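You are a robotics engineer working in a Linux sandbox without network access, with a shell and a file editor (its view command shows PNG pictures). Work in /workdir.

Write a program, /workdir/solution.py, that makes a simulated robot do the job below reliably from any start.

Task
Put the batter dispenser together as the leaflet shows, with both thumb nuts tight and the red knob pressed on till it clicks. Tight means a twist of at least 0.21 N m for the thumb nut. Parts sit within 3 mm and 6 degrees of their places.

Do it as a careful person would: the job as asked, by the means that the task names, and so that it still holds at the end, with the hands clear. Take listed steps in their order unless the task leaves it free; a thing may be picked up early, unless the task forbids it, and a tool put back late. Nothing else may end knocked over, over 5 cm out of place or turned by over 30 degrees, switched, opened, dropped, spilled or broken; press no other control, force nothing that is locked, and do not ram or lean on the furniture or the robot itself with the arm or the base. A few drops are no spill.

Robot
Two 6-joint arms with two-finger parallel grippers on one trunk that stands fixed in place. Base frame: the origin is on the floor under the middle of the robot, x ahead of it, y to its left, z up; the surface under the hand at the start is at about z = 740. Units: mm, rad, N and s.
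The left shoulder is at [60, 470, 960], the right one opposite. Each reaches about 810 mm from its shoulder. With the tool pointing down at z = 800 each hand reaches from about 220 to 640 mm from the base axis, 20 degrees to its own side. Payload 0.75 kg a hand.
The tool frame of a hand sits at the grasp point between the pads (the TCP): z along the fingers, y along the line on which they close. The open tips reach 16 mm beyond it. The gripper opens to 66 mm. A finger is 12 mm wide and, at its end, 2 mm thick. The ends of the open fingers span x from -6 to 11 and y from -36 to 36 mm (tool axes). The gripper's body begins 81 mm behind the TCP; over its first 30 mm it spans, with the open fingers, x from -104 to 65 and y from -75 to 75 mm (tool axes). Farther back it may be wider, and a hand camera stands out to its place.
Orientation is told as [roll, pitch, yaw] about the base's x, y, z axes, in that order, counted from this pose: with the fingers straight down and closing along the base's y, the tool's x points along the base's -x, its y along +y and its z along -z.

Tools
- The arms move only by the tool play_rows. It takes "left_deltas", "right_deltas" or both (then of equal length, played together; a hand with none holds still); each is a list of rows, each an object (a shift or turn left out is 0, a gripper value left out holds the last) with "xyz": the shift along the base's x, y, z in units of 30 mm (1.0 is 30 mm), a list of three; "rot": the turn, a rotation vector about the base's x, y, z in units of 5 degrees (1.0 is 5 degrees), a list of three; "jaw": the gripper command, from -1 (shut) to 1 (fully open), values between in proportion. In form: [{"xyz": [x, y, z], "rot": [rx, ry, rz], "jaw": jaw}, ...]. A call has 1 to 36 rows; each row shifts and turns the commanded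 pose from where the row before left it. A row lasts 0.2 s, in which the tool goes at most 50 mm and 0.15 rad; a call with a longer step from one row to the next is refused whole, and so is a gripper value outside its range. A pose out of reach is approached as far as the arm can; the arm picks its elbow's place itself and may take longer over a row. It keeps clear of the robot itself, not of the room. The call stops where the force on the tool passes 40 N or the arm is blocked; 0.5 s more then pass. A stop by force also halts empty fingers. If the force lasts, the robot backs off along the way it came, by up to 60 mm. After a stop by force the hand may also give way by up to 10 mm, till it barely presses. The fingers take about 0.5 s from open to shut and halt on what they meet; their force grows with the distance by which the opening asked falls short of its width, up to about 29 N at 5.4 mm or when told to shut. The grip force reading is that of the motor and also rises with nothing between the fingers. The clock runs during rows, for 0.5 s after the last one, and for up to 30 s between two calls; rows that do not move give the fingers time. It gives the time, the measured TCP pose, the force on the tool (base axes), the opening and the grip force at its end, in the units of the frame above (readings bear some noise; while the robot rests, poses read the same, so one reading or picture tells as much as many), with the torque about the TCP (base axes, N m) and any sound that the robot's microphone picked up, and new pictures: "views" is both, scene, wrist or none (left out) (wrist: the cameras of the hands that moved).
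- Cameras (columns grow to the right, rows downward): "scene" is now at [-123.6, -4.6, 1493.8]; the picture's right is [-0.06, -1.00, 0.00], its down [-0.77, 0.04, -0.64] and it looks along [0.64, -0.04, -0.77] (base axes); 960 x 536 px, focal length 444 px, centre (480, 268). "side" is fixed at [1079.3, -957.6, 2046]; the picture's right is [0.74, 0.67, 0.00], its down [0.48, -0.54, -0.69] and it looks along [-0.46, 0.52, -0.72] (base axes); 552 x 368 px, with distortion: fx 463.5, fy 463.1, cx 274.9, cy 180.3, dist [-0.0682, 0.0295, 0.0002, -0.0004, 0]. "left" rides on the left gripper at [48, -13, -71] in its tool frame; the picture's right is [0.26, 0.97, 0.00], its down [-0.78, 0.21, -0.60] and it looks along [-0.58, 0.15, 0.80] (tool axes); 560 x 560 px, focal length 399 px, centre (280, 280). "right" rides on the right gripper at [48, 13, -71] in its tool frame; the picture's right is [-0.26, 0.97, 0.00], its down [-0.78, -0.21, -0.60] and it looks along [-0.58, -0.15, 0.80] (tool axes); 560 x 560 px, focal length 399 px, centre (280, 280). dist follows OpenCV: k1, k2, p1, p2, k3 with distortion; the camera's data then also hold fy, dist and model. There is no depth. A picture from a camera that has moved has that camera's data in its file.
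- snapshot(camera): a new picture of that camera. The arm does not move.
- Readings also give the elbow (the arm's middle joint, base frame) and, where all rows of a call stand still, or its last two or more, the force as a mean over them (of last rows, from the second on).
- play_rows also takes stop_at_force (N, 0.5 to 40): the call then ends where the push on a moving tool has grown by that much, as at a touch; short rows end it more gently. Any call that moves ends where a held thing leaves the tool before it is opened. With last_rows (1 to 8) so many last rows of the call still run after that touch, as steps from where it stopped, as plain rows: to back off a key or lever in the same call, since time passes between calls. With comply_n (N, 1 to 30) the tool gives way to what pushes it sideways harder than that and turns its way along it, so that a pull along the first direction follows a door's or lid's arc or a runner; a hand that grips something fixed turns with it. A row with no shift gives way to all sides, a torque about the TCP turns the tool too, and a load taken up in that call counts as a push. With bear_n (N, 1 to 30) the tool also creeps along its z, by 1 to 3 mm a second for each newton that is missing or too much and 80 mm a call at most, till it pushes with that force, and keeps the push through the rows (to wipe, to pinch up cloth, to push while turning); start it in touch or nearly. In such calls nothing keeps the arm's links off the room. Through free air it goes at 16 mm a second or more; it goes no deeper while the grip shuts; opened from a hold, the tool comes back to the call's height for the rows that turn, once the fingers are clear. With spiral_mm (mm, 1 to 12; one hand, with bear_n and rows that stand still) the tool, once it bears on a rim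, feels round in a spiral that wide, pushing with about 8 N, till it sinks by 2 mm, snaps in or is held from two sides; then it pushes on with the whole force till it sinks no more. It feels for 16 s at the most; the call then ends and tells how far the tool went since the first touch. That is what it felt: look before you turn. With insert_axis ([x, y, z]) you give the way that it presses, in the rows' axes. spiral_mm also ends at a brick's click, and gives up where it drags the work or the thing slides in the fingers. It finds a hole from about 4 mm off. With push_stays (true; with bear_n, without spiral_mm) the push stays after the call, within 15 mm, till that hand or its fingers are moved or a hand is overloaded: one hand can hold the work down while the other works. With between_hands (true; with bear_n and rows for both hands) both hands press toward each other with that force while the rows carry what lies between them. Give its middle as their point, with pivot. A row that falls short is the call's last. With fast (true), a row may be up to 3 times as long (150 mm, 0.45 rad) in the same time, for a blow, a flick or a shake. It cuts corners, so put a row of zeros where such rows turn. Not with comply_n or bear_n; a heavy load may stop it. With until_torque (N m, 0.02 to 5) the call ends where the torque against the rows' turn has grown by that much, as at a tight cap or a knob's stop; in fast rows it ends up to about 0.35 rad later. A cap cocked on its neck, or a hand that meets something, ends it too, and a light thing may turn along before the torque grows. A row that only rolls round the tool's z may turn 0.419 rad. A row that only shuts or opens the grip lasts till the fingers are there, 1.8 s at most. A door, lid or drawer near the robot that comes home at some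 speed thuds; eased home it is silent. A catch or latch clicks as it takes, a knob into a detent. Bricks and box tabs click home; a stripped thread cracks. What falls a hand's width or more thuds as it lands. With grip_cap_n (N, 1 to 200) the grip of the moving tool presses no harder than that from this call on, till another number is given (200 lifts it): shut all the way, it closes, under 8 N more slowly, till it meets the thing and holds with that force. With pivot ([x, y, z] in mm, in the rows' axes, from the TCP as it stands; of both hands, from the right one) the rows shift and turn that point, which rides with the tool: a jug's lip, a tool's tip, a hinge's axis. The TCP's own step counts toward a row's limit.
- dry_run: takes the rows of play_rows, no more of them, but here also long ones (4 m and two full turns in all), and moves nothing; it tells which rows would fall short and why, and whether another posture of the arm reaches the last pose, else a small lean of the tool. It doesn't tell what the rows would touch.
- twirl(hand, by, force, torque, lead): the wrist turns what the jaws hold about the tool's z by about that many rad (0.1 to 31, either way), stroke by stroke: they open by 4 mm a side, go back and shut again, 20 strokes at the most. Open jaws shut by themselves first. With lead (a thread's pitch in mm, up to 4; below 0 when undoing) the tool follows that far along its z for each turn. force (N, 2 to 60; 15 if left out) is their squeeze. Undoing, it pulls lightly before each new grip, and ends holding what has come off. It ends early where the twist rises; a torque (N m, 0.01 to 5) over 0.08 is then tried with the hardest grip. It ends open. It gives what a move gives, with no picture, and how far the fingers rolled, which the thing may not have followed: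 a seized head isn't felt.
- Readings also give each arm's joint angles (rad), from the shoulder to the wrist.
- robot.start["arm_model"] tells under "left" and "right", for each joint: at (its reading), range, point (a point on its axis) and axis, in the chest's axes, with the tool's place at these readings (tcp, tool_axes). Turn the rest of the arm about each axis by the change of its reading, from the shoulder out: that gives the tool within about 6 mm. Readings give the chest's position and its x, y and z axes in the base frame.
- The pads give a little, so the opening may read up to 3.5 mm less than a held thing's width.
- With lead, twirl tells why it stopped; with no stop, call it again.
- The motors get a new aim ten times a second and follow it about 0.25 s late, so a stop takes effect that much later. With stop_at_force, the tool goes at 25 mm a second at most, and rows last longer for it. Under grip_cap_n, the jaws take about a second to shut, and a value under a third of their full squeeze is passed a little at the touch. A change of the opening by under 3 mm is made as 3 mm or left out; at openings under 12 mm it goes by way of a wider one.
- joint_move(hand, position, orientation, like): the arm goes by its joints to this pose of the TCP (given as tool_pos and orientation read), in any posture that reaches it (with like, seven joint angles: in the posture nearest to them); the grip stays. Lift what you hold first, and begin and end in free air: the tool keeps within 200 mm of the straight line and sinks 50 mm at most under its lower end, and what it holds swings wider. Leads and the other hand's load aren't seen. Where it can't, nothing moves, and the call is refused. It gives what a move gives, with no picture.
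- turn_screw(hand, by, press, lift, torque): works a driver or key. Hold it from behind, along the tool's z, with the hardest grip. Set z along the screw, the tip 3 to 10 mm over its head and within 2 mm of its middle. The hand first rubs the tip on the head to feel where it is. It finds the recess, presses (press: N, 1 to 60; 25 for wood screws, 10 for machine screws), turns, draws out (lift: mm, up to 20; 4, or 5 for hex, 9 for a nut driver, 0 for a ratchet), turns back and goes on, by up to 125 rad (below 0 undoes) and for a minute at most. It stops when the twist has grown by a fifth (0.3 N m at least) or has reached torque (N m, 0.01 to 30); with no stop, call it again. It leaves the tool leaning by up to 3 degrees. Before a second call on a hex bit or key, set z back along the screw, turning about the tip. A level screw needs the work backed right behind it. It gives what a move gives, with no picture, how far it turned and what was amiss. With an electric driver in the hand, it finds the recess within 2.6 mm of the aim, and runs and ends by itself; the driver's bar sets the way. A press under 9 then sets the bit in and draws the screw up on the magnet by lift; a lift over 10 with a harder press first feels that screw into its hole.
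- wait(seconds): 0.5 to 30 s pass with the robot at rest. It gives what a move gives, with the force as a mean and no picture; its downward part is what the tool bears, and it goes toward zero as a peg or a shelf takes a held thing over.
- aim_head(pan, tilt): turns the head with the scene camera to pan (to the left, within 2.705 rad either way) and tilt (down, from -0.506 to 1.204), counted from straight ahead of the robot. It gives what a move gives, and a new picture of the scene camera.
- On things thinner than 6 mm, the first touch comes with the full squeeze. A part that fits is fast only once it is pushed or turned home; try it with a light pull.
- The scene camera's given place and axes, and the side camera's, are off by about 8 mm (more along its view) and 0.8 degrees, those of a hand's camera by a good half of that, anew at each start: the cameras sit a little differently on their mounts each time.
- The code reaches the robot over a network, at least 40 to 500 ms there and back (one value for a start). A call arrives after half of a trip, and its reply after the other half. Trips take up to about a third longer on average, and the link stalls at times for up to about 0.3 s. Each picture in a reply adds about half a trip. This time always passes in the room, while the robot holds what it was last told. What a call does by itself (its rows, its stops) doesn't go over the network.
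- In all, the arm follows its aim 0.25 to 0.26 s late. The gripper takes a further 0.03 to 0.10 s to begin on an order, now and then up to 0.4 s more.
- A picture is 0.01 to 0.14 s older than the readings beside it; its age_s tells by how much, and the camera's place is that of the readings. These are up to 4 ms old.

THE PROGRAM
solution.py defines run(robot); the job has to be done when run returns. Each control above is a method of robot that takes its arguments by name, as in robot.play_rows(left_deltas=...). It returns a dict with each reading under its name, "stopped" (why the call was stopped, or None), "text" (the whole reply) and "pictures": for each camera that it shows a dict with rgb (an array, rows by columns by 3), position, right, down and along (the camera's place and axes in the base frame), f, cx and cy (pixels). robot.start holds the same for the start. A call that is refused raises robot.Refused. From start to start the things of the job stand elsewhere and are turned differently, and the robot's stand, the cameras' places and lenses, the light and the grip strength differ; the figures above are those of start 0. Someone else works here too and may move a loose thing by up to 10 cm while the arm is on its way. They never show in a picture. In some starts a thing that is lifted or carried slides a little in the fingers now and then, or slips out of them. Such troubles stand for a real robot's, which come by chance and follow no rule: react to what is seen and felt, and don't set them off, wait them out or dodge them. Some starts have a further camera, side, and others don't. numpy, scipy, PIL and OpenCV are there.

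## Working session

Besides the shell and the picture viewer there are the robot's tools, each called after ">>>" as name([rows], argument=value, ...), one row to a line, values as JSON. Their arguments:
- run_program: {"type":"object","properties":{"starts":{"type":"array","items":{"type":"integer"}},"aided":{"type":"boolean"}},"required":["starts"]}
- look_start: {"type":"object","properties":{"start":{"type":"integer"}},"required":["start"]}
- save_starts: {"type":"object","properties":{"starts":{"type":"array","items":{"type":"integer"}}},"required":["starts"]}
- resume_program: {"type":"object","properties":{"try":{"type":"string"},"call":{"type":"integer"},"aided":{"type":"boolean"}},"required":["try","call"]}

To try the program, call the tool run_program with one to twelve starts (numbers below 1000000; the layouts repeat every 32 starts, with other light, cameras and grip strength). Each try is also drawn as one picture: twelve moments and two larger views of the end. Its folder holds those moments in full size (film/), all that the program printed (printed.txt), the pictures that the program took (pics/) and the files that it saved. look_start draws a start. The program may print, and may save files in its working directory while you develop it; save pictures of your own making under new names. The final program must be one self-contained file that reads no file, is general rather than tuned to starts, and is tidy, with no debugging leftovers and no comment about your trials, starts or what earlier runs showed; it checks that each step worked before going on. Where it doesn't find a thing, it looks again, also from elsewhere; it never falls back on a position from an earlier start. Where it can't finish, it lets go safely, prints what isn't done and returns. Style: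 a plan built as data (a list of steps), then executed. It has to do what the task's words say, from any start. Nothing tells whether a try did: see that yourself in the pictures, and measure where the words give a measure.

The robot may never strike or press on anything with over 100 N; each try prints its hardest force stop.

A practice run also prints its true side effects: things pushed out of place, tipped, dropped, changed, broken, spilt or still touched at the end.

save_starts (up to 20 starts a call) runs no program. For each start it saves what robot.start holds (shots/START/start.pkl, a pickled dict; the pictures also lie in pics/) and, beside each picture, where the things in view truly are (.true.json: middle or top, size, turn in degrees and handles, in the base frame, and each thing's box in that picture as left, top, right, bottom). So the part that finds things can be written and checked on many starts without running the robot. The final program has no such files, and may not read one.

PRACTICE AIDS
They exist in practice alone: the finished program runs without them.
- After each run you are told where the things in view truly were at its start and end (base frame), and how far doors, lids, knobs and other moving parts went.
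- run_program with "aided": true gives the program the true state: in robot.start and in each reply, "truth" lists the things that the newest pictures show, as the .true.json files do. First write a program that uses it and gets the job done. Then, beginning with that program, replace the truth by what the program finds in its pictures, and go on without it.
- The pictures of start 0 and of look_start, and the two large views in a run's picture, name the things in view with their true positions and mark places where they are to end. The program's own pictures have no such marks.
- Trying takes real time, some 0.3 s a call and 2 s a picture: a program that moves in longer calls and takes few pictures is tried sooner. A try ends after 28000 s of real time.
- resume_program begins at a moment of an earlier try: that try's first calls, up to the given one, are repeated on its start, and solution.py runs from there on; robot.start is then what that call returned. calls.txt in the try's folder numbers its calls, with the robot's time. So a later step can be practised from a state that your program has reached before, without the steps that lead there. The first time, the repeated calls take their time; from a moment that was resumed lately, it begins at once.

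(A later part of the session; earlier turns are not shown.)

View /workdir/tmp/m.png

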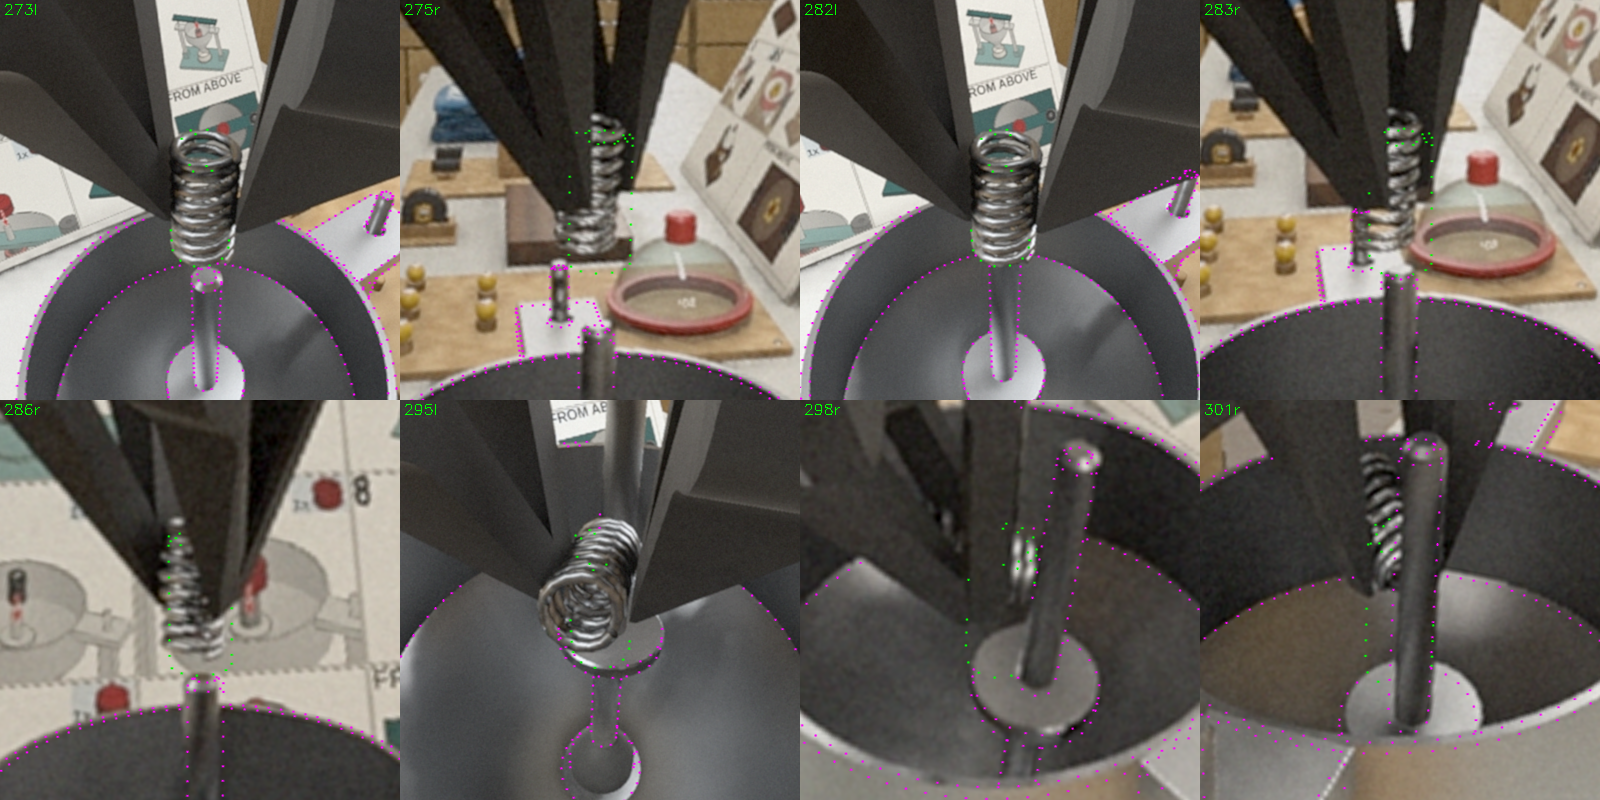

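```bash
cd /workdir; cat src/32_fit.py; cat dev/lineups.py dev/cases.py tmp/rs.py; ls tmp/*.pkl
```

```text
# ---------------------------------------------------------------- fitting shapes to pictures

VIEW_SPREAD = np.array([1.2, 1.2, 1.2, 0.25, 0.25, 0.25])


class Guess:
    """A shape's pose, in the room or in the hand of `arm`, to be bettered from pictures.

    It is held toward its first value by `spread`: mm along, and degrees about,
    the room's or the hand's axes, turning about the shape's point `pivot`.
    """

    def __init__(self, shape, pose, spread, pivot=None, arm=None):
        self.shape, self.pose, self.first, self.arm = shape, pose, pose, arm
        self.spread = np.array(spread, float)
        self.pivot = frame(shape.middle if pivot is None else pivot)
        self.score = self.seen = 0

    def nudged(self, pose, x):
        """The pose after the nudge(s) x."""
        centred = pose @ self.pivot
        turned = Rotation.from_rotvec(np.radians(x[..., 3:])).as_matrix() @ centred[:3, :3]
        return frame(centred[:3, 3] + x[..., :3], turned) @ inverse(self.pivot)

    @property
    def moved(self):
        return gap(self.pose @ self.pivot, self.first @ self.pivot)

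    @property
    def merit(self):
        """The outline that the pictures bear out, less that which they belie."""
        return (self.score - 0.35) * self.seen


class Sight:
    """The part of a guess's outline that one view would show, in about `count` points at most.

    `others` are the (shape, pose) of things in the room that may stand in the way.
    """

    def __init__(self, view, guess, count, others=()):
        self.view, self.anchor = view, view.anchor(guess.arm)
        world = self.anchor @ guess.pose
        points, ways = guess.shape.outline(carry(inverse(world), view.eye), guess.shape.length / count)
        seen = view.sees(carry(world, points), others)
        self.points, self.ways = points[seen], ways[seen]

    def pixels(self, poses):
        """Where the outline falls in the picture, and its normals there."""
        world = self.anchor @ poses
        at = self.view.project(carry(world, self.points))
        along = unit(self.view.project(carry(world, self.points + 0.1 * self.ways)) - at)
        return at, along[..., ::-1] * [-1, 1]

    def matches(self, poses, slack):
        """For each pose, how many outline points have a like edge within `slack` pixels."""
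        return np.exp(-0.5 * (self.view.edge_distance(*self.pixels(poses)) / slack) ** 2).sum(-1)


def passes(points, eyes, centres, radii):
    """Which of the lines from the points to their eyes pass through any of the balls."""
    way, to = (eyes - points)[:, None], centres - points[:, None]
    share = np.clip((to * way).sum(2) / (way * way).sum(2), 0, 1)
    return (norm(to - share[..., None] * way, axis=2) < radii).any(1)


def hidden(points, eye, shapes, balls):
    """Which points are hidden from the eye(s) by the placed shapes or by the balls."""
    eyes = np.broadcast_to(eye, points.shape)
    hit = passes(points, eyes, *balls)
    for shape, pose in shapes:
        near = passes(points, eyes, carry(pose, shape.middle), shape.radius) & ~hit
        if near.any():
            hit[near] = shape.hides(carry(inverse(pose), points[near]), carry(inverse(pose), eyes[near]))
    return hit


def others_than(guess, guesses, view, others):
    return list(others) + [(g.shape, view.anchor(g.arm) @ g.pose) for g in guesses if g is not guess]


def polish(guesses, views, others=(), focus=None, reaches=(6, 4, 3, 2, 2)):
    """Draws the guesses' outlines onto the nearby edges, to a fraction of a pixel.

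    With `focus`, the edges near these points count most, and every view but the
    first may shift a little, so that the guesses come out right against each other.
    """
    loose = [] if focus is None else views[1:]
    firsts = [view.shift for view in loose]
    spread = np.concatenate([guess.spread for guess in guesses] + [VIEW_SPREAD] * len(loose))
    for reach in reaches:
        rows, offsets, strengths, weights = [], [], [], []
        for (i, guess), view in product(enumerate(guesses), views):
            sight = Sight(view, guess, 400 if focus is None else 1000, others_than(guess, guesses, view, others))
            if len(sight.points) == 0:
                continue
            at, normals = sight.pixels(guess.pose)
            world = sight.anchor @ guess.pose
            there, axes = carry(world, sight.points), sight.anchor[:3, :3]
            slope, J = view.slope(there, normals), np.zeros((len(at), len(spread)))
            lever = np.radians(there - (world @ guess.pivot)[:3, 3])
            J[:, 6 * i:6 * i + 6] = np.c_[slope @ axes, np.cross(lever, slope) @ axes]
            if view in loose:
                k = 6 * (len(guesses) + loose.index(view))
                J[:, k:k + 6] = -np.c_[slope, np.cross(np.radians(there - view.eye), slope)]
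            offset, strength = view.edges_across(at, normals, reach)
            apart = 0 * at[:, 0] if focus is None else norm(there[:, None] - focus, axis=2).min(1)
            rows.append(J)
            offsets.append(offset)
            strengths.append(strength)
            weights.append(0.15 / (1 + (apart / 50) ** 2))
        if not rows:
            return
        J, offset, strength, x = np.vstack(rows), np.vstack(offsets), np.vstack(strengths), 0 * spread
        strayed = np.concatenate([guess.moved for guess in guesses] + [view.shift - first for view, first in zip(loose, firsts)])
        for scale in np.geomspace(0.5 * reach, max(0.2 * reach, 0.6), 6):
            share = strength * np.exp(-0.5 * ((offset - (J @ x)[:, None]) / scale) ** 2)
            total = share.sum(1) + 1e-9
            weight = np.concatenate(weights) * total / (total + 0.25) * np.minimum(1, 1.5 * share.max(1))
            weight /= max(scale, 1) ** 2
            H = J.T @ (weight[:, None] * J) + np.diag(spread ** -2)
            x = np.linalg.solve(H, J.T @ (weight * (share * offset).sum(1) / total) - strayed / spread ** 2)
        x = x.reshape(-1, 6)
        for guess, step in zip(guesses, x):
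            guess.pose = guess.nudged(guess.pose, step)
        for view, step in zip(loose, x[len(guesses):]):
            view.move(view.shift + step)


def judge(guess, views, others=()):
    """Scores a guess by the share of its visible outline that the pictures bear out."""
    sights = [Sight(view, guess, 400, others) for view in views]
    guess.seen = sum(len(sight.points) for sight in sights)
    guess.score = sum(sight.matches(guess.pose, 1.5) for sight in sights) / (guess.seen + 10)
    return guess.score


def fit(guess, views, others=()):
    """Finds the pose that fits the pictures best: by a narrowing random search, then polished."""
    rng, best, plain = np.random.default_rng(0), np.zeros((1, 6)), copy(guess)
    for width, slack in [(1, 6), (0.5, 4), (0.3, 3), (0.15, 2), (0.08, 1.5)]:
        sights = [Sight(view, guess, 90, others) for view in views]
        x = np.vstack([best, best[rng.integers(len(best), size=700)] + width * guess.spread * rng.normal(size=(700, 6))])
        poses = guess.nudged(guess.first, x)
        score = sum(s.matches(poses, slack) for s in sights) / (sum(len(s.points) for s in sights) + 1)
        order = np.argsort(0.004 * ((x / guess.spread) ** 2).sum(1) - score)
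        best, guess.pose = x[order[:10]], poses[order[0]]
    for start in (guess, plain):
        polish([start], views, others)
        judge(start, views, others)
    if plain.merit >= guess.merit:
        vars(guess).update(vars(plain))
    return guess


def scan(shape, rests, spots, views, others, slack):
    """How well the shape fits, to within `slack` mm, in each of its `rests` (rows) at each of the spots (columns)."""
    hits, seen = np.zeros((2, len(rests), len(spots)))
    middles = spots + np.mean(carry(rests, shape.middle), 0)
    tiles = np.unique(spots[:, :2] // 110, axis=0, return_inverse=True)[1].ravel()
    clear = np.array([view.sees(middles, others) for view in views])
    sizes = np.array([view.f / norm(middles - view.eye, axis=1) for view in views]) * clear
    clear &= sizes >= np.sort(sizes, 0)[-6:][0]
    if shape.colour:
        tinted = np.array([pick_pixels(view.colours[shape.colour], view.project(middles)) for view in views]) < 9 * sizes
        clear &= (tinted & clear).sum(0) > 0.6 * clear.sum(0)
    for view, visible, size in zip(views, clear, sizes):
        for tile, (k, rest) in product(np.unique(tiles[visible]), enumerate(rests)):
            here = visible & (tiles == tile)
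            pose = frame(spots[here].mean(0)) @ rest
            points, ways = shape.outline(carry(inverse(pose), view.eye), shape.length / 70)
            along = view.project(carry(pose, points + 0.1 * ways)) - view.project(carry(pose, points))
            at = view.project(spots[here][:, None] + carry(rest, points))
            shown, far = view.shows(at), view.edge_distance(at, along[:, ::-1] * [-1, 1]) / size[here][:, None]
            hits[k, here] += (shown * np.exp(-0.5 * (far / slack) ** 2)).sum(1)
            seen[k, here] += shown.sum(1)
    return hits / (seen + 15)


def sweep(shape, pose, shifts, views):
    """Of the shifts of a large shape from `pose`, the one that fits the pictures best, as a pose."""
    points, ways = shape.outline(carry(inverse(pose), [0, 0, 3000]), 14)
    hits, seen = np.zeros((2, len(shifts)))
    for view in views:
        at = view.project(shifts[:, None] + carry(pose, points))
        along = view.project(shifts[:, None] + carry(pose, points + 0.1 * ways)) - at
        shown = view.shows(at)
        hits += (shown * np.exp(-0.5 * (view.edge_distance(at, along[..., ::-1] * [-1, 1]) / 4) ** 2)).sum(1)
        seen += shown.sum(1)
    return frame(shifts[(hits / (seen + 15)).argmax()]) @ pose


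def ribbed(guess, views):
    """Whether the views show edges across a shape's axis over much of its length, as a coil has."""
    axis = carry(guess.pose, np.linspace(0.3, 1.7, 20)[:, None] * guess.shape.middle)
    lines = [view.project(axis) for view in views]
    far = [view.edge_distance(at, 0 * at + at[-1] - at[0]) * norm(view.eye - axis[0]) / view.f for view, at in zip(views, lines)]
    return np.mean(np.less(far, 2)) > 0.22


def best_views(views, guess, others, count):
    """The few views that show the most of a guess, and the largest."""
    sizes = [len(Sight(view, guess, 60, others).points) / norm(view.eye - guess.pose[:3, 3]) ** 1.5 for view in views]
    return [views[i] for i in np.argsort(sizes)[::-1][:count] if sizes[i] > 0]
"""python3 dev/lineups.py RUN SRCDIR : replays a run and pickles the inputs of each line_up"""
src=open('/workdir/dev/replay.py').read()
exec(src[:src.index('R=Replay()')])
CASES=[]; SH={}
_look=Arm.look
def look(s): v=_look(s); v.n=R.i; return v
Arm.look=look
_refit=Builder.refit
def refit(s,thing,views,*a,**k):
    f=sys._getframe(1)
    if f.f_code.co_name=='line_up' and thing is f.f_locals['host']:
        l=f.f_locals
        for t in s.things: SH.setdefault(id(t.shape),t.shape)
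        ix=lambda t:None if t is None else s.things.index(t)
        CASES.append(dict(n=[(v.n,v.arm.name) for v in views],gate=tuple(l['gate']),scale=l['scale'],thing=ix(l['thing']),by=sys._getframe(2).f_code.co_name,
            arms=[(a.error.copy(),a.stand.copy()) for a in s.arms],leaflet=s.backdrop[0][1],
            things=[(t.name,id(t.shape),None if t.pose is None else t.pose.copy(),t.arm and t.arm.name,t.grip,ix(t.host),bool(t.views)) for t in s.things]))
    return _refit(s,thing,views,*a,**k)
Builder.refit=refit
R=Replay()
try: run(R)
except Done: pass
pickle.dump((CASES,{k:vars(s) for k,s in SH.items()}),open(f'/workdir/tmp/cases_{sys.argv[1]}.pkl','wb')); print(sys.argv[1],len(CASES),R.i,len(L))
"""python3 dev/cases.py RUN [lo hi]: old and new line_up on logged cases"""
exec(open('/workdir/dev/o.py').read())
np.set_printoptions(precision=1)
def shape(d): s=Shape(); vars(s).update(d); return s
NOTES=[]
def note(*w): NOTES.append(w)
TN={'base':'dispenser base','funnel':'batter funnel','bar':'bridge bar','cup':'drip catcher','post':'square post','rod':'valve rod','spring':'coil spring','ring':'portion ring','nut':'thumb nut','knob':'lift knob'}
def setup(L,SH,c):
    b=Builder(Dummy(dec(L[0]))); A={a.name:a for a in b.arms}
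    for a,(e,s) in zip(b.arms,c['arms']): a.error,a.stand=e,s
    b.bench.reply={**b.bench.reply,**L[c['n'][-1][0]]}; b.backdrop=[(LEAFLET,c['leaflet'])]
    for n,k,p,a,g,h,vs in c['things']:
        t=Thing(n); t.shape,t.pose,t.arm,t.grip,t.views=SH[k],p,A.get(a),g,[0]*vs; b.things.append(t)
    for t,r in zip(b.things,c['things']): t.host=None if r[5] is None else b.things[r[5]]
    views=[]
    for n,h in c['n']: views.append(View(dec(L[n]),A[h])); views[-1].n=n
    return b,views
def go(L,SH,c,new):
    b,views=setup(L,SH,c); NOTES.clear(); it=iter(views[1:]); arm=views[0].arm
    arm.look=lambda:views[0]; b.watch=lambda *a:list(it)
    if not new: b.agree=lambda *a:None
    thing,gate=b.things[c['thing']],Gate(*c['gate']); p0=thing.pose
    try: ok=b.line_up(thing,arm,gate,c['scale'])
    except Trouble: ok=None
    host=b.named(gate.host); sc=([w[5] for w in NOTES if w[0]=='refit']+[0]*(ok is None))[-2:]
    rel=carry(thing.world,[0,0,0])-carry(host.pose,gate.marks).mean(0)
    T={t['name']+str(i):t for n,h in c['n'] for i,t in enumerate(L[n]['truth'])}.values()
    def true(t):
        r=[np.array(x['centre']) for x in T if x['name']==TN[t.name]]; p=carry(inverse(b.arms[0].stand),t.centre)
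        return min(r,key=lambda x:norm(x-p))-p if r else np.full(3,np.nan)
    return dict(ok=ok,host=sc[0],thing=sc[1],rel=rel,moved=gap(thing.pose,p0),err=true(host)-true(thing),agree=[w for w in NOTES if w[0]=='   agree'],name=thing.name,b=b,views=views)
def cases(run):
    L=load(run); C,SH=pickle.load(open(f'/workdir/tmp/cases_{run}.pkl','rb')); return L,{k:shape(v) for k,v in SH.items()},C
if __name__=='__main__':
    run=sys.argv[1]; L,SH,C=cases(run); lo,hi=map(int,sys.argv[2:4] or (0,9999)); out=[]
    for c in C:
        if lo<=c['n'][0][0]<=hi:
            o,n=go(L,SH,c,0),go(L,SH,c,1)
            for d in(o,n): d.pop('b'),d.pop('views')
            out.append((run,c['n'][0][0],c['by'],c['gate'][0],o,n))
            print(c['n'][0][0],n['name'],c['by'][:4],f"host {o['host']:.2f}>{n['host']:.2f} thing {o['thing']:.2f}>{n['thing']:.2f}",'drel',n['rel']-o['rel'],'err',o['err'],n['err'],'ag',*[f'{w[3]:.2f}/{w[4]}' for w in n['agree']],flush=True)
    pickle.dump(out,open(f'/workdir/tmp/res_{run}.pkl','wb'))
import pickle,glob,numpy as np
np.set_printoptions(suppress=True,precision=2,linewidth=200)
R=[r for f in sorted(glob.glob('/workdir/tmp/res_*.pkl')) for r in pickle.load(open(f,'rb'))]
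for name in dict.fromkeys(r[5]['name'] for r in R):
    rs=[r for r in R if r[5]['name']==name]; out=[]
    for k in(4,5):
        e=np.array([r[k]['err'] for r in rs]); xy=np.hypot(e[:,0],e[:,1])
        out.append(f"xy {np.nanmedian(xy):.2f} {np.nanpercentile(xy,90):.2f} {np.nanmax(xy):.1f} z {np.nanmedian(abs(e[:,2])):.2f} {np.nanmax(abs(e[:,2])):.1f} host {np.median([r[k]['host'] for r in rs]):.2f} {min(r[k]['host'] for r in rs):.2f} thing {np.median([r[k]['thing'] for r in rs]):.2f} {min(r[k]['thing'] for r in rs):.2f}")
    print(f'{name:7}',len(rs),*out,sep=' | ')
import sys
if len(sys.argv)>1:
  for r in R:
    o,n=r[4],r[5]
    if np.hypot(*n['err'][:2])>float(sys.argv[1]) or n['host']<.47 or n['thing']<.38: print(r[0][4:],r[1],r[2][:4],n['name'],r[3],f"host {o['host']:.2f}>{n['host']:.2f} thing {o['thing']:.2f}>{n['thing']:.2f}",o['err'].round(1),n['err'].round(1),*[f'{w[3]:.2f}/{w[4]}' for w in n['agree']])
tmp/T.pkl
tmp/arm_model.pkl
tmp/cal1.pkl
tmp/cal_006_start1.pkl
tmp/cal_006_start22.pkl
tmp/cams5.pkl
tmp/cams5b.pkl
tmp/cases_034_start37.pkl
tmp/cases_034_start38.pkl
tmp/cases_034_start40.pkl
tmp/cases_034_start41.pkl
tmp/cases_034_start42.pkl
tmp/cases_034_start45.pkl
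tmp/cases_034_start47.pkl
tmp/cases_034_start68.pkl
tmp/cases_034_start78.pkl
tmp/cases_034_start89.pkl
tmp/fingers.pkl
tmp/lf1.pkl
tmp/lf13.pkl
tmp/lf24.pkl
tmp/lf6.pkl
tmp/replay_034_start37.pkl
tmp/replay_034_start78.pkl
tmp/res_034_start37.pkl
tmp/res_034_start38.pkl
tmp/res_034_start40.pkl
tmp/res_034_start41.pkl
tmp/res_034_start42.pkl
tmp/res_034_start45.pkl
tmp/res_034_start47.pkl
tmp/res_034_start68.pkl
tmp/res_034_start78.pkl
tmp/res_034_start89.pkl
tmp/scal_0.pkl
tmp/scal_1.pkl
tmp/scal_10.pkl
tmp/scal_13.pkl
tmp/scal_14.pkl
tmp/scal_18.pkl
tmp/scal_2.pkl
tmp/scal_21.pkl
tmp/scal_24.pkl
tmp/scal_26.pkl
tmp/scal_29.pkl
tmp/scal_30.pkl
tmp/scal_31.pkl
tmp/scal_5.pkl
tmp/scal_6.pkl
tmp/scal_7.pkl
tmp/state_0.pkl
tmp/state_14.pkl
tmp/state_2.pkl
tmp/state_7.pkl
```

```bash
cd /workdir; cat src/20_shape.py src/30_view.py; for r in runs/035_*; do echo $r; grep -A3 "gripped spring" $r/notes.txt | grep "refit spring" | cut -c1-100; done
```

```text
# ---------------------------------------------------------------- shapes

class Shape:
    """A rigid thing made of boxes and turned profiles, with its foot at z = 0."""

    def __init__(self, colour=None):
        self.colour = colour
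        self.lines, self.circles, self.cones, self.boxes = [], [], [], []
        self.skin = np.zeros((0, 3))

    def loop(self, x, y, z, half_x, half_y):
        """Draws a level rectangle."""
        corners = [(x + a * half_x, y + b * half_y, z) for a, b in [(-1, -1), (1, -1), (1, 1), (-1, 1)]]
        self.lines += list(zip(corners, corners[1:] + corners[:1]))
        return self

    def circle(self, x, y, z, radius):
        """Draws a level circle."""
        self.circles.append((x, y, z, radius, 0, 1, 0, -1))
        return self

    def box(self, x, y, z0, z1, half_x, half_y, foot=True):
        self.loop(x, y, z1, half_x, half_y)
        if foot:
            self.loop(x, y, z0, half_x, half_y)
            self.lines += [(corner, corner[:2] + (z1,)) for corner, _ in self.lines[-4:]]
        low, high = np.array([x - half_x, y - half_y, z0]), np.array([x + half_x, y + half_y, z1])
        self.boxes.append((low, high))
        points = grid(*[np.linspace(a, b, int((b - a) / 4) + 2) for a, b in zip(low, high)])
        self.skin = np.vstack([self.skin, points[((points == low) | (points == high)).any(1)]])
        return self

    def lathe(self, profile, x=0, y=0, hidden=()):
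        """Adds a turned profile of (radius, height) points; the `hidden` ones show no crease."""
        profile = np.array(profile, float)
        normals = unit(np.diff(profile, axis=0))[:, ::-1] * [1, -1]
        for i, (radius, z) in enumerate(profile):
            before, after = normals[max(i - 1, 0)], normals[min(i, len(normals) - 1)]
            if radius == 0 or i in hidden:
                continue
            if 0 < i < len(normals) and before @ after > 0.85:
                self.circles.append((x, y, z, radius, *before, *after))
            else:
                self.circle(x, y, z, radius)
        for a, b in zip(profile, profile[1:]):
            self.cones.append((x, y, *a, *b))
            for radius, z in np.linspace(a, b, int(norm(b - a) / 4) + 2):
                angle = np.linspace(0, 2 * np.pi, int(radius * 1.5) + 4, endpoint=False)
                ring = np.c_[x + radius * np.cos(angle), y + radius * np.sin(angle), z + 0 * angle]
                self.skin = np.vstack([self.skin, ring])
        return self

    def plus(self, other, offset):
        """A new shape: this one and the other, shifted by `offset`."""
        both, (dx, dy, dz) = Shape(self.colour), offset
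        both.lines = self.lines + [np.add(line, offset) for line in other.lines]
        both.boxes = self.boxes + [np.add(box, offset) for box in other.boxes]
        both.circles = self.circles + [(x + dx, y + dy, z + dz, *rest) for x, y, z, *rest in other.circles]
        both.cones = self.cones + [np.add(cone, (dx, dy, 0, dz, 0, dz)) for cone in other.cones]
        both.skin = np.vstack([self.skin, other.skin + offset])
        return both

    @cached_property
    def middle(self):
        return (self.skin.min(0) + self.skin.max(0)) / 2

    @cached_property
    def radius(self):
        return norm(self.skin - self.middle, axis=1).max()

    @cached_property
    def corners(self):
        """A thinned-out skin."""
        return self.skin[np.unique(np.round(self.skin / 9), axis=0, return_index=True)[1]]

    @cached_property
    def length(self):
        """About how long its edges are in all."""
        return (sum(norm(np.subtract(a, b)) for a, b in self.lines) + sum(6.3 * c[3] for c in self.circles)
                + sum(2 * abs(c[5] - c[3]) for c in self.cones))

    def outline(self, eye, step):
        """Points on the edges that can be seen from `eye`, and the edges' directions there."""
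        lines = list(self.lines)
        for x, y, r0, z0, r1, z1 in self.cones:
            if z0 != z1:
                reach = (r0 + (r1 - r0) * (eye[2] - z0) / (z1 - z0)) / (np.hypot(eye[0] - x, eye[1] - y) + 1e-6)
                for side in (-1, 1) if abs(reach) < 1 else ():
                    angle = np.arctan2(eye[1] - y, eye[0] - x) + side * np.arccos(reach)
                    c, s = np.cos(angle), np.sin(angle)
                    lines.append([(x + r0 * c, y + r0 * s, z0), (x + r1 * c, y + r1 * s, z1)])
        points, ways = [], []
        for a, b in np.array(lines, float).reshape(-1, 2, 3):
            n = max(1, round(norm(b - a) / step))
            points.append(a + (np.arange(n)[:, None] + 0.5) / n * (b - a))
            ways.append(np.tile(unit(b - a), (n, 1)))
        for x, y, z, radius, r0, z0, r1, z1 in self.circles:
            angle = np.linspace(0, 2 * np.pi, max(8, round(2 * np.pi * radius / step)), endpoint=False)
            out = np.c_[np.cos(angle), np.sin(angle), 0 * angle]
            ring = (x, y, z) + radius * out
            across, above = ((eye - ring) * out).sum(1), eye[2] - z
            rim = (across * r0 + above * z0) * (across * r1 + above * z1) < 0
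            points.append(ring[rim])
            ways.append(np.cross(UP, out[rim]))
        points, ways = np.vstack(points), np.vstack(ways)
        seen = ~self.hides(points, eye) & (norm(np.cross(ways, unit(eye - points)), axis=1) > 0.2)
        return points[seen], ways[seen]

    def hides(self, points, eye):
        """Which of the points this shape hides from `eye`."""
        far = norm(eye - points, axis=1)
        way = (eye - points) / far[:, None]
        hit = np.zeros(len(points), bool)
        with np.errstate(all="ignore"):
            for low, high in self.boxes:
                a, b = (low + 0.1 - points) / way, (high - 0.1 - points) / way
                enter, leave = np.minimum(a, b).max(1), np.maximum(a, b).min(1)
                hit |= (leave > enter) & (leave > 0) & (enter < far)
            for x, y, r0, z0, r1, z1 in self.cones:
                flat = points[:, :2] - (x, y)
                if z0 == z1:
                    t = (z0 - points[:, 2]) / way[:, 2]
                    radius = norm(flat + t[:, None] * way[:, :2], axis=1)
                    hit |= (t > 0.5) & (t < far) & ((radius - r0) * (radius - r1) < 0)
                    continue
                slope = (r1 - r0) / (z1 - z0)
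                radius = r0 + slope * (points[:, 2] - z0)
                a = (way[:, :2] ** 2).sum(1) - (slope * way[:, 2]) ** 2
                b = (flat * way[:, :2]).sum(1) - radius * slope * way[:, 2]
                root = np.sqrt(b * b - a * ((flat ** 2).sum(1) - radius ** 2))
                for t in ((root - b) / a, (-root - b) / a):
                    z = points[:, 2] + t * way[:, 2]
                    hit |= (t > 0.5) & (t < far) & ((z - z0) * (z - z1) < 0)
        return hit

# ---------------------------------------------------------------- pictures

FINGER = np.array([(-1, 0.3, 16), (8.5, 0.3, 16), (-1, 2, 16), (8.5, 2, 16),
                   (-15, 3, -55), (31, 3, -55), (-12, 25, -55), (27, 25, -55)])


def finger_mask(project, opening, size):
    """The pixels that the hand leaves free; `project` takes points in the tool's frame."""
    hand = np.zeros(size, np.uint8)
    for side in (-1, 1):
        corners = (FINGER + [0, opening / 2, 0]) * [1, side, 1]
        cv2.fillConvexPoly(hand, cv2.convexHull(project(corners).astype(np.int32)), 1)
    hand[int(420 + 2 * opening):] = 1
    return cv2.dilate(hand, np.ones((13, 13), np.uint8)) == 0


def pick_pixels(image, pixels, *planes):
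    """The image's values at the nearest pixels that it has."""
    x, y = (np.clip(pixels[..., i] + 0.5, 0, image.shape[-1 - i] - 1).astype(int) for i in (0, 1))
    return image[(*planes, y, x)]


class View:
    """A hand camera's picture, with the joint angles of both arms when it was taken."""

    def __init__(self, reply, arm):
        picture = reply["pictures"][arm.name]
        self.arm, self.rgb, self.f = arm, picture["rgb"], picture["f"]
        self.centre = np.array([picture["cx"], picture["cy"]]) - 0.5
        axes = np.c_[picture["right"], picture["down"], picture["along"]]
        self.joints = {a: a.links.read(reply) for a in (arm, arm.other)}
        self.openings = {a: reply[a.name + "_gripper_width"] for a in (arm, arm.other)}
        camera = frame(picture["position"], Rotation.from_matrix(axes).as_matrix())
        self.mount = inverse(arm.links.pose(self.joints[arm])) @ camera
        self.spots = self.distances = None
        self.locate()

    def locate(self):
        """Works out the camera's pose and what the arms hide, by their present calibration."""
        other = self.arm.other
        self.tools = {arm: arm.place(q) for arm, q in self.joints.items()}
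        self.other_arm = arm_balls(other, self.joints[other], self.openings[other])
        self.move(np.zeros(6))
        self.free = finger_mask(lambda points: self.project(carry(self.tools[self.arm], points)),
                                self.openings[self.arm], self.rgb.shape[:2])

    def move(self, shift):
        self.shift, self.camera = shift, nudge(self.arm.camera(self.joints[self.arm], self.mount), shift)
        self.eye = self.camera[:3, 3]

    def anchor(self, arm):
        """The frame in which a thing's pose is told: the room's, or that of the tool that holds it."""
        return np.eye(4) if arm is None else self.tools[arm]

    @property
    def soft(self):
        return cv2.GaussianBlur(self.rgb.astype(np.float32), (0, 0), 0.7)

    def slope(self, points, normals):
        """How far each point's image moves along its normal for each mm that the point moves."""
        Q = (points - self.eye) @ self.camera[:3, :3]
        return self.f / Q[:, 2:] * np.c_[normals, -(normals * Q[:, :2]).sum(1) / Q[:, 2]] @ self.camera[:3, :3].T

    def project(self, points):
        Q = (points - self.eye) @ self.camera[:3, :3]
        return self.f * Q[..., :2] / np.maximum(Q[..., 2:], 1e-3) + self.centre

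    def rays(self, pixels):
        flat = (np.asarray(pixels, float) - self.centre) / self.f
        return unit(np.concatenate([flat, np.ones_like(flat[..., :1])], -1)) @ self.camera[:3, :3].T

    def shows(self, pixels, margin=3):
        size = np.array(self.free.shape[::-1])
        return ((pixels > margin) & (pixels < size - 1 - margin)).all(-1) & pick_pixels(self.free, pixels)

    def sees(self, points, others, margin=3):
        """Which of the points are in the picture, with neither the shapes `others` nor an arm before them."""
        seen = self.shows(self.project(points), margin) & (norm(points - self.eye, axis=1) > 20)
        seen[seen] = ~hidden(points[seen], self.eye, others, self.other_arm)
        return seen

    @cached_property
    def colours(self):
        """For each colour, how far (pixels) it is to the nearest patch of it."""
        red, green, blue = np.moveaxis(self.soft + 8, 2, 0)
        dim = red < 0.6 * np.percentile(red[self.free], 75)
        patches = {"red": red > 1.55 * np.maximum(green, blue), "teal": np.minimum(green, blue) > 1.1 * red,
                   "dark": dim & (red < 1.5 * blue) & (green < 1.25 * red)}
        patches = {name: ndimage.binary_erosion(patch & self.free) for name, patch in patches.items()}
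        return {name: np.minimum(cv2.distanceTransform((~patch).astype(np.uint8), cv2.DIST_L2, 3), 255).astype(np.uint8)
                for name, patch in patches.items()}

    def features(self):
        """Pixels and descriptions of the picture's distinct spots."""
        if self.spots is None:
            mask = ndimage.binary_erosion(self.free, iterations=8).astype(np.uint8)
            sift = cv2.SIFT_create(900, contrastThreshold=0.012)
            keys, marks = sift.detectAndCompute(cv2.cvtColor(self.rgb, cv2.COLOR_RGB2GRAY), mask)
            marks = np.sqrt(marks / marks.sum(1, keepdims=True)) if keys else None
            self.spots = np.array([key.pt for key in keys]).reshape(-1, 2) - 0.25, marks
        return self.spots

    def edge_distance(self, pixels, normals):
        """How far (pixels) it is to the nearest edge that runs the same way."""
        if self.distances is None:
            tone = np.log(cv2.GaussianBlur(self.soft, (0, 0), 0.9) + 25)
            dx, dy = (cv2.Sobel(tone, cv2.CV_32F, *order) / 8 for order in [(1, 0), (0, 1)])
            channel = (dx * dx + dy * dy).argmax(2)[..., None]
            dx, dy = (np.take_along_axis(d, channel, 2)[..., 0] for d in (dx, dy))
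            least = max(0.009, 2.5 * np.median(np.hypot(dx, dy)[self.free]))
            edges = cv2.Canny((1e4 * dx).astype(np.int16), (1e4 * dy).astype(np.int16),
                              1e4 * least, 1.6e4 * least, L2gradient=True) > 0
            way = np.arctan2(dy, dx) * 8 / np.pi
            self.distances = np.zeros((8,) + edges.shape, np.uint8)
            for k in range(8):
                like = edges & self.free & (abs((way - k + 4) % 8 - 4) < 1)
                far = cv2.distanceTransform((~like).astype(np.uint8), cv2.DIST_L2, 3)
                self.distances[k] = np.minimum(4 * far, 255)
        k = np.round(np.arctan2(normals[..., 1], normals[..., 0]) * 8 / np.pi).astype(int) % 8
        return pick_pixels(self.distances, pixels, k) / np.float32(4)

    def edges_across(self, pixels, normals, reach):
        """Offsets and strengths (0 to 1) of the edges met within `reach` along each normal."""
        steps = np.arange(-reach - 1.5, reach + 1.51, 0.5)
        line = pixels[:, None] + steps[:, None] * normals[:, None]
        along, soft = (normals[:, ::-1] * [-1, 1])[:, None], self.soft
        tones = sum(cv2.remap(soft, (line + a * along).astype(np.float32), None, cv2.INTER_CUBIC,
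                              borderMode=cv2.BORDER_REPLICATE) for a in (-1.5, 0, 1.5)) / 3
        slope = np.sqrt(((tones[:, 2:] - tones[:, :-2]) ** 2).mean(2))
        left, middle, right = slope[:, :-2], slope[:, 1:-1], slope[:, 2:]
        contrast = middle / (tones[:, 2:-2].mean(2) + 25)
        peak = (middle > left) & (middle >= right) & (contrast > 0.012)
        offset = steps[2:-2] + 0.25 * (left - right) / np.minimum(left - 2 * middle + right, -1e-9)
        return np.where(peak, offset, 0), np.where(peak, contrast / (contrast + 0.05), 0)

runs/035_start110
[94] refit spring 1.7 [ 0.04 -0.08  0.49  0.33  0.7  -0.06] 0.73 81
[97] refit spring 1.7 [ 0.18  0.09 -0.44 -0.56  0.63  0.11] 0.61 74
[374] refit spring 1.7 [-0.02  0.06 -0.87  0.6  -2.59 -0.19] 0.75 164
runs/035_start48
[262] refit spring 1.7 [-2.79  0.6   1.21 -0.22 -3.29  0.1 ] 0.75 136
runs/035_start49
[307] refit spring 1.7 [-0.14 -0.03 -0.32  0.3   0.97 -0.18] 0.47 229
runs/035_start50
[267] refit spring 1.7 [-0.8  -0.18  1.6   0.06 -1.77 -0.02] 0.64 133
[269] refit spring 1.7 [-0.16  0.29  1.63 -0.13 -2.14  0.02] 0.69 134
[348] refit spring 1.7 [-0.26  0.33  0.06  0.26  3.9   0.3 ] 0.63 160
[423] refit spring 1.7 [-2.57 -0.99  1.37  0.43 -0.2  -0.31] 0.65 180
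runs/035_start52
[346] refit spring 1.7 [-1.19 -0.53  0.77  0.44 -2.25 -0.23] 0.69 129
runs/035_start53
[272] refit spring 1.7 [ 0.76  0.44 -0.68 -0.02  0.01  0.  ] 0.73 137
runs/035_start55
[336] refit spring 1.7 [ 0.54 -0.12  0.17 -0.19 -0.84  0.03] 0.78 135
runs/035_start56
[331] refit spring 1.7 [-0.79  0.15  0.63  0.02 -1.65 -0.01] 0.73 168
runs/035_start58
runs/035_start59
[324] refit spring 1.7 [-1.72 -0.43 -0.92  0.3  -2.75 -0.06] 0.81 72
runs/035_start60
[273] refit spring 1.7 [ 0.54 -0.36  0.09  0.36 -1.27  0.07] 0.75 107
runs/035_start63
[270] refit spring 1.7 [-1.14 -0.52  0.66 -0.13 -1.22  0.12] 0.65 187
```

```bash
cd /workdir; cat dev/replay.py dev/o.py; sed -n 1,400p tmp/ed.py
```

```text
"""python3 dev/replay.py RUN SRCDIR : replays logged replies through the program; dumps lag per call to tmp/replay_RUN.pkl"""
import os,sys; os.environ['OMP_NUM_THREADS']='1'; os.environ['OPENBLAS_NUM_THREADS']='1'
exec(open('/workdir/dev/o.py').read().replace('/workdir/src/',sys.argv[2]+'/'))
L=load(sys.argv[1]); OUT=[]; PL=[]
class Done(BaseException): pass
class Replay:
    class Refused(Exception): pass
    def __init__(s): s.start={'arm_model':AM,**dec(L[0])}; s.i=0
    def __getattr__(s,name):
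        def call(**kw):
            s.i+=1
            if s.i>=len(L) or L[s.i]['control']!=name: print('diverged',s.i); raise Done
            for h in HANDS:
                a,b=kw.get(h+'_deltas'),L[s.i]['kw'].get(h+'_deltas')
                if (a is None)!=(b is None) or a and (len(a)!=len(b) or abs(np.subtract(a[0].get('xyz',0),b[0].get('xyz',0))).max()>.05): print('diverged',s.i); raise Done
            OUT.append((s.i,[(a.lag.copy(),a.aim.copy()) for a in C[0].arms]))
            return dec(L[s.i])
        return call
C=[]; _i=Cell.__init__
def hook(s,r): _i(s,r); C.append(s)
Cell.__init__=hook
_p=Arm.play
def play(s,path,opening=None,pressing=False,**o):
    i=R.i; ok=_p(s,path,opening,pressing,**o); PL.append((i,R.i,s.name,np.array(path),pressing,ok,s.lag.copy())); return ok
Arm.play=play
def show(T): return 0
R=Replay()
try: run(R)
except Done: pass
pickle.dump((OUT,PL),open(f'/workdir/tmp/replay_{sys.argv[1]}.pkl','wb'))
import os; os.environ['OMP_NUM_THREADS']='1'; os.environ['OPENBLAS_NUM_THREADS']='1'
import glob,pickle,time,sys
for f in sorted(glob.glob('/workdir/src/*.py')): exec(compile(open(f).read(),f,'exec'))
np.set_printoptions(suppress=True,precision=2,linewidth=200)
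AM=pickle.load(open('/workdir/tmp/arm_model.pkl','rb'))
def load(run):
    run=run if '/' in run else sorted(glob.glob(f'/workdir/runs/{run}*'))[-1]
    L=pickle.load(open(run+'/log.pkl','rb')); F={c:sorted(glob.glob(f'{run}/pics/*_{c}.png'),key=lambda f:int(f.split('/')[-1].split('_')[0])) for c in('left','right','scene','side')}
    for r in L:
        for c,p in r['pictures'].items():
            if isinstance(p['rgb'],int): p['rgb']=F[c][p['rgb']]
    return L
def dec(r):
    r=dict(r); r['pictures']={c:{**p,'rgb':(cv2.imread(p['rgb']) if isinstance(p['rgb'],str) else cv2.imdecode(p['rgb'],1))[:,:,::-1].copy()} for c,p in r['pictures'].items()}; return r
class Dummy:
    def __init__(s,r): s.start={'arm_model':AM,**r}
ERR={1:[[-0.25,-0.25,-0.22,-1.41,-3.58,2.99,-2.85,-1.36,2.45,0.02,0.31,0.08],[-0.41,-0.34,0.22,-0.98,-0.75,1.71,-3.5,0.86,-0.87,0.33,0.41,0.01]],
22:[[0.01,0.14,0.52,0.58,0.23,0.33,-2.53,2.28,2.49,-0.25,0.16,-0.01],[0.65,0.17,0.35,-0.91,-0.72,-1.2,-1.38,-2.24,-0.13,0.35,-0.09,-0.01]]}
def views_of(L,arms,pick=lambda i,r:i>0):
    out=[]
    for i,r in enumerate(L):
        for a in arms:
            if a.name in r.get('pictures',{}) and pick(i,r):
                v=View(dec(r),a); v.n=i; out.append(v)
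    return out
def draw(v,items,held=(),at=None,r=None,n=400,count=200,gamma=.75,edges=False,holder=None,others=()):
    im=(255*(v.rgb[:,:,::-1]/255.)**gamma).astype(np.uint8)
    if edges:
        v.edge_distance(np.zeros((1,2)),np.ones((1,2))); im[v.distances.min(0)==0]=(0,255,0)
    if at is None: M=np.array([[-560/n,0,559.5],[0,-560/n,559.5]])
    else:
        at=np.array(at,float); u=v.project(at); s=r*v.f/norm(v.eye-at); up=v.project(at+[0,0,5])-u; a=np.arctan2(up[0],-up[1]); c,sn=np.cos(a),np.sin(a); k=2*s/n
        M=np.array([[c*k,-sn*k,0],[sn*k,c*k,0]]); M[:,2]=u-M[:,:2]@[n/2,n/2]
    im=cv2.warpAffine(im,M,(n,n),flags=cv2.INTER_CUBIC|cv2.WARP_INVERSE_MAP); Mi=cv2.invertAffineTransform(M)
    for its,h,col in((items,False,(255,0,255)),(held,True,(0,255,0))):
        for sh,T in its:
            for u in Sight(v,Guess(sh,T,[1]*6,arm=(holder or v.arm) if h else None),count,others).pixels(T)[0]: cv2.circle(im,tuple(np.round((Mi@[*u,1])*16).astype(int)),9,col,-1,cv2.LINE_AA,4)
    cv2.putText(im,f"{getattr(v,'n','')}{v.arm.name[0]}",(3,14),0,.5,(0,255,0),1)
    return im
def sheet(ims,cols=4,out='/workdir/tmp/m.png'):
    ims=list(ims); H=max(i.shape[0] for i in ims); W=max(i.shape[1] for i in ims)
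    ims=[cv2.copyMakeBorder(i,0,H-i.shape[0],0,W-i.shape[1],0) for i in ims]
    while len(ims)%cols: ims.append(np.zeros_like(ims[0]))
    cv2.imwrite(out,np.vstack([np.hstack(ims[i:i+cols]) for i in range(0,len(ims),cols)]))
def near(views,p,n,m=20): p=np.array(p,float); return sorted([v for v in views if v.shows(v.project(p[None]),m)[0]],key=lambda v:norm(v.eye-p))[:n]
def yaw_of(T):
    return np.degrees(np.arctan2(T[1, 0], T[0, 0]))
def show(T): return np.r_[T[:3,3],yaw_of(T),tilt_of(T)]
def sub(f,a,b):
    f=f if '/' in f else __import__('glob').glob(f'/workdir/src/{f}*')[0]
    s=open(f).read(); assert s.count(a)==1,(f,a,s.count(a)); open(f,'w').write(s.replace(a,b))
def between(f,a,b,new):
    f=f if '/' in f else __import__('glob').glob(f'/workdir/src/{f}*')[0]
    s=open(f).read(); i=s.index(a); j=s.index(b,i) if b else len(s); open(f,'w').write(s[:i]+new+s[j:])
```

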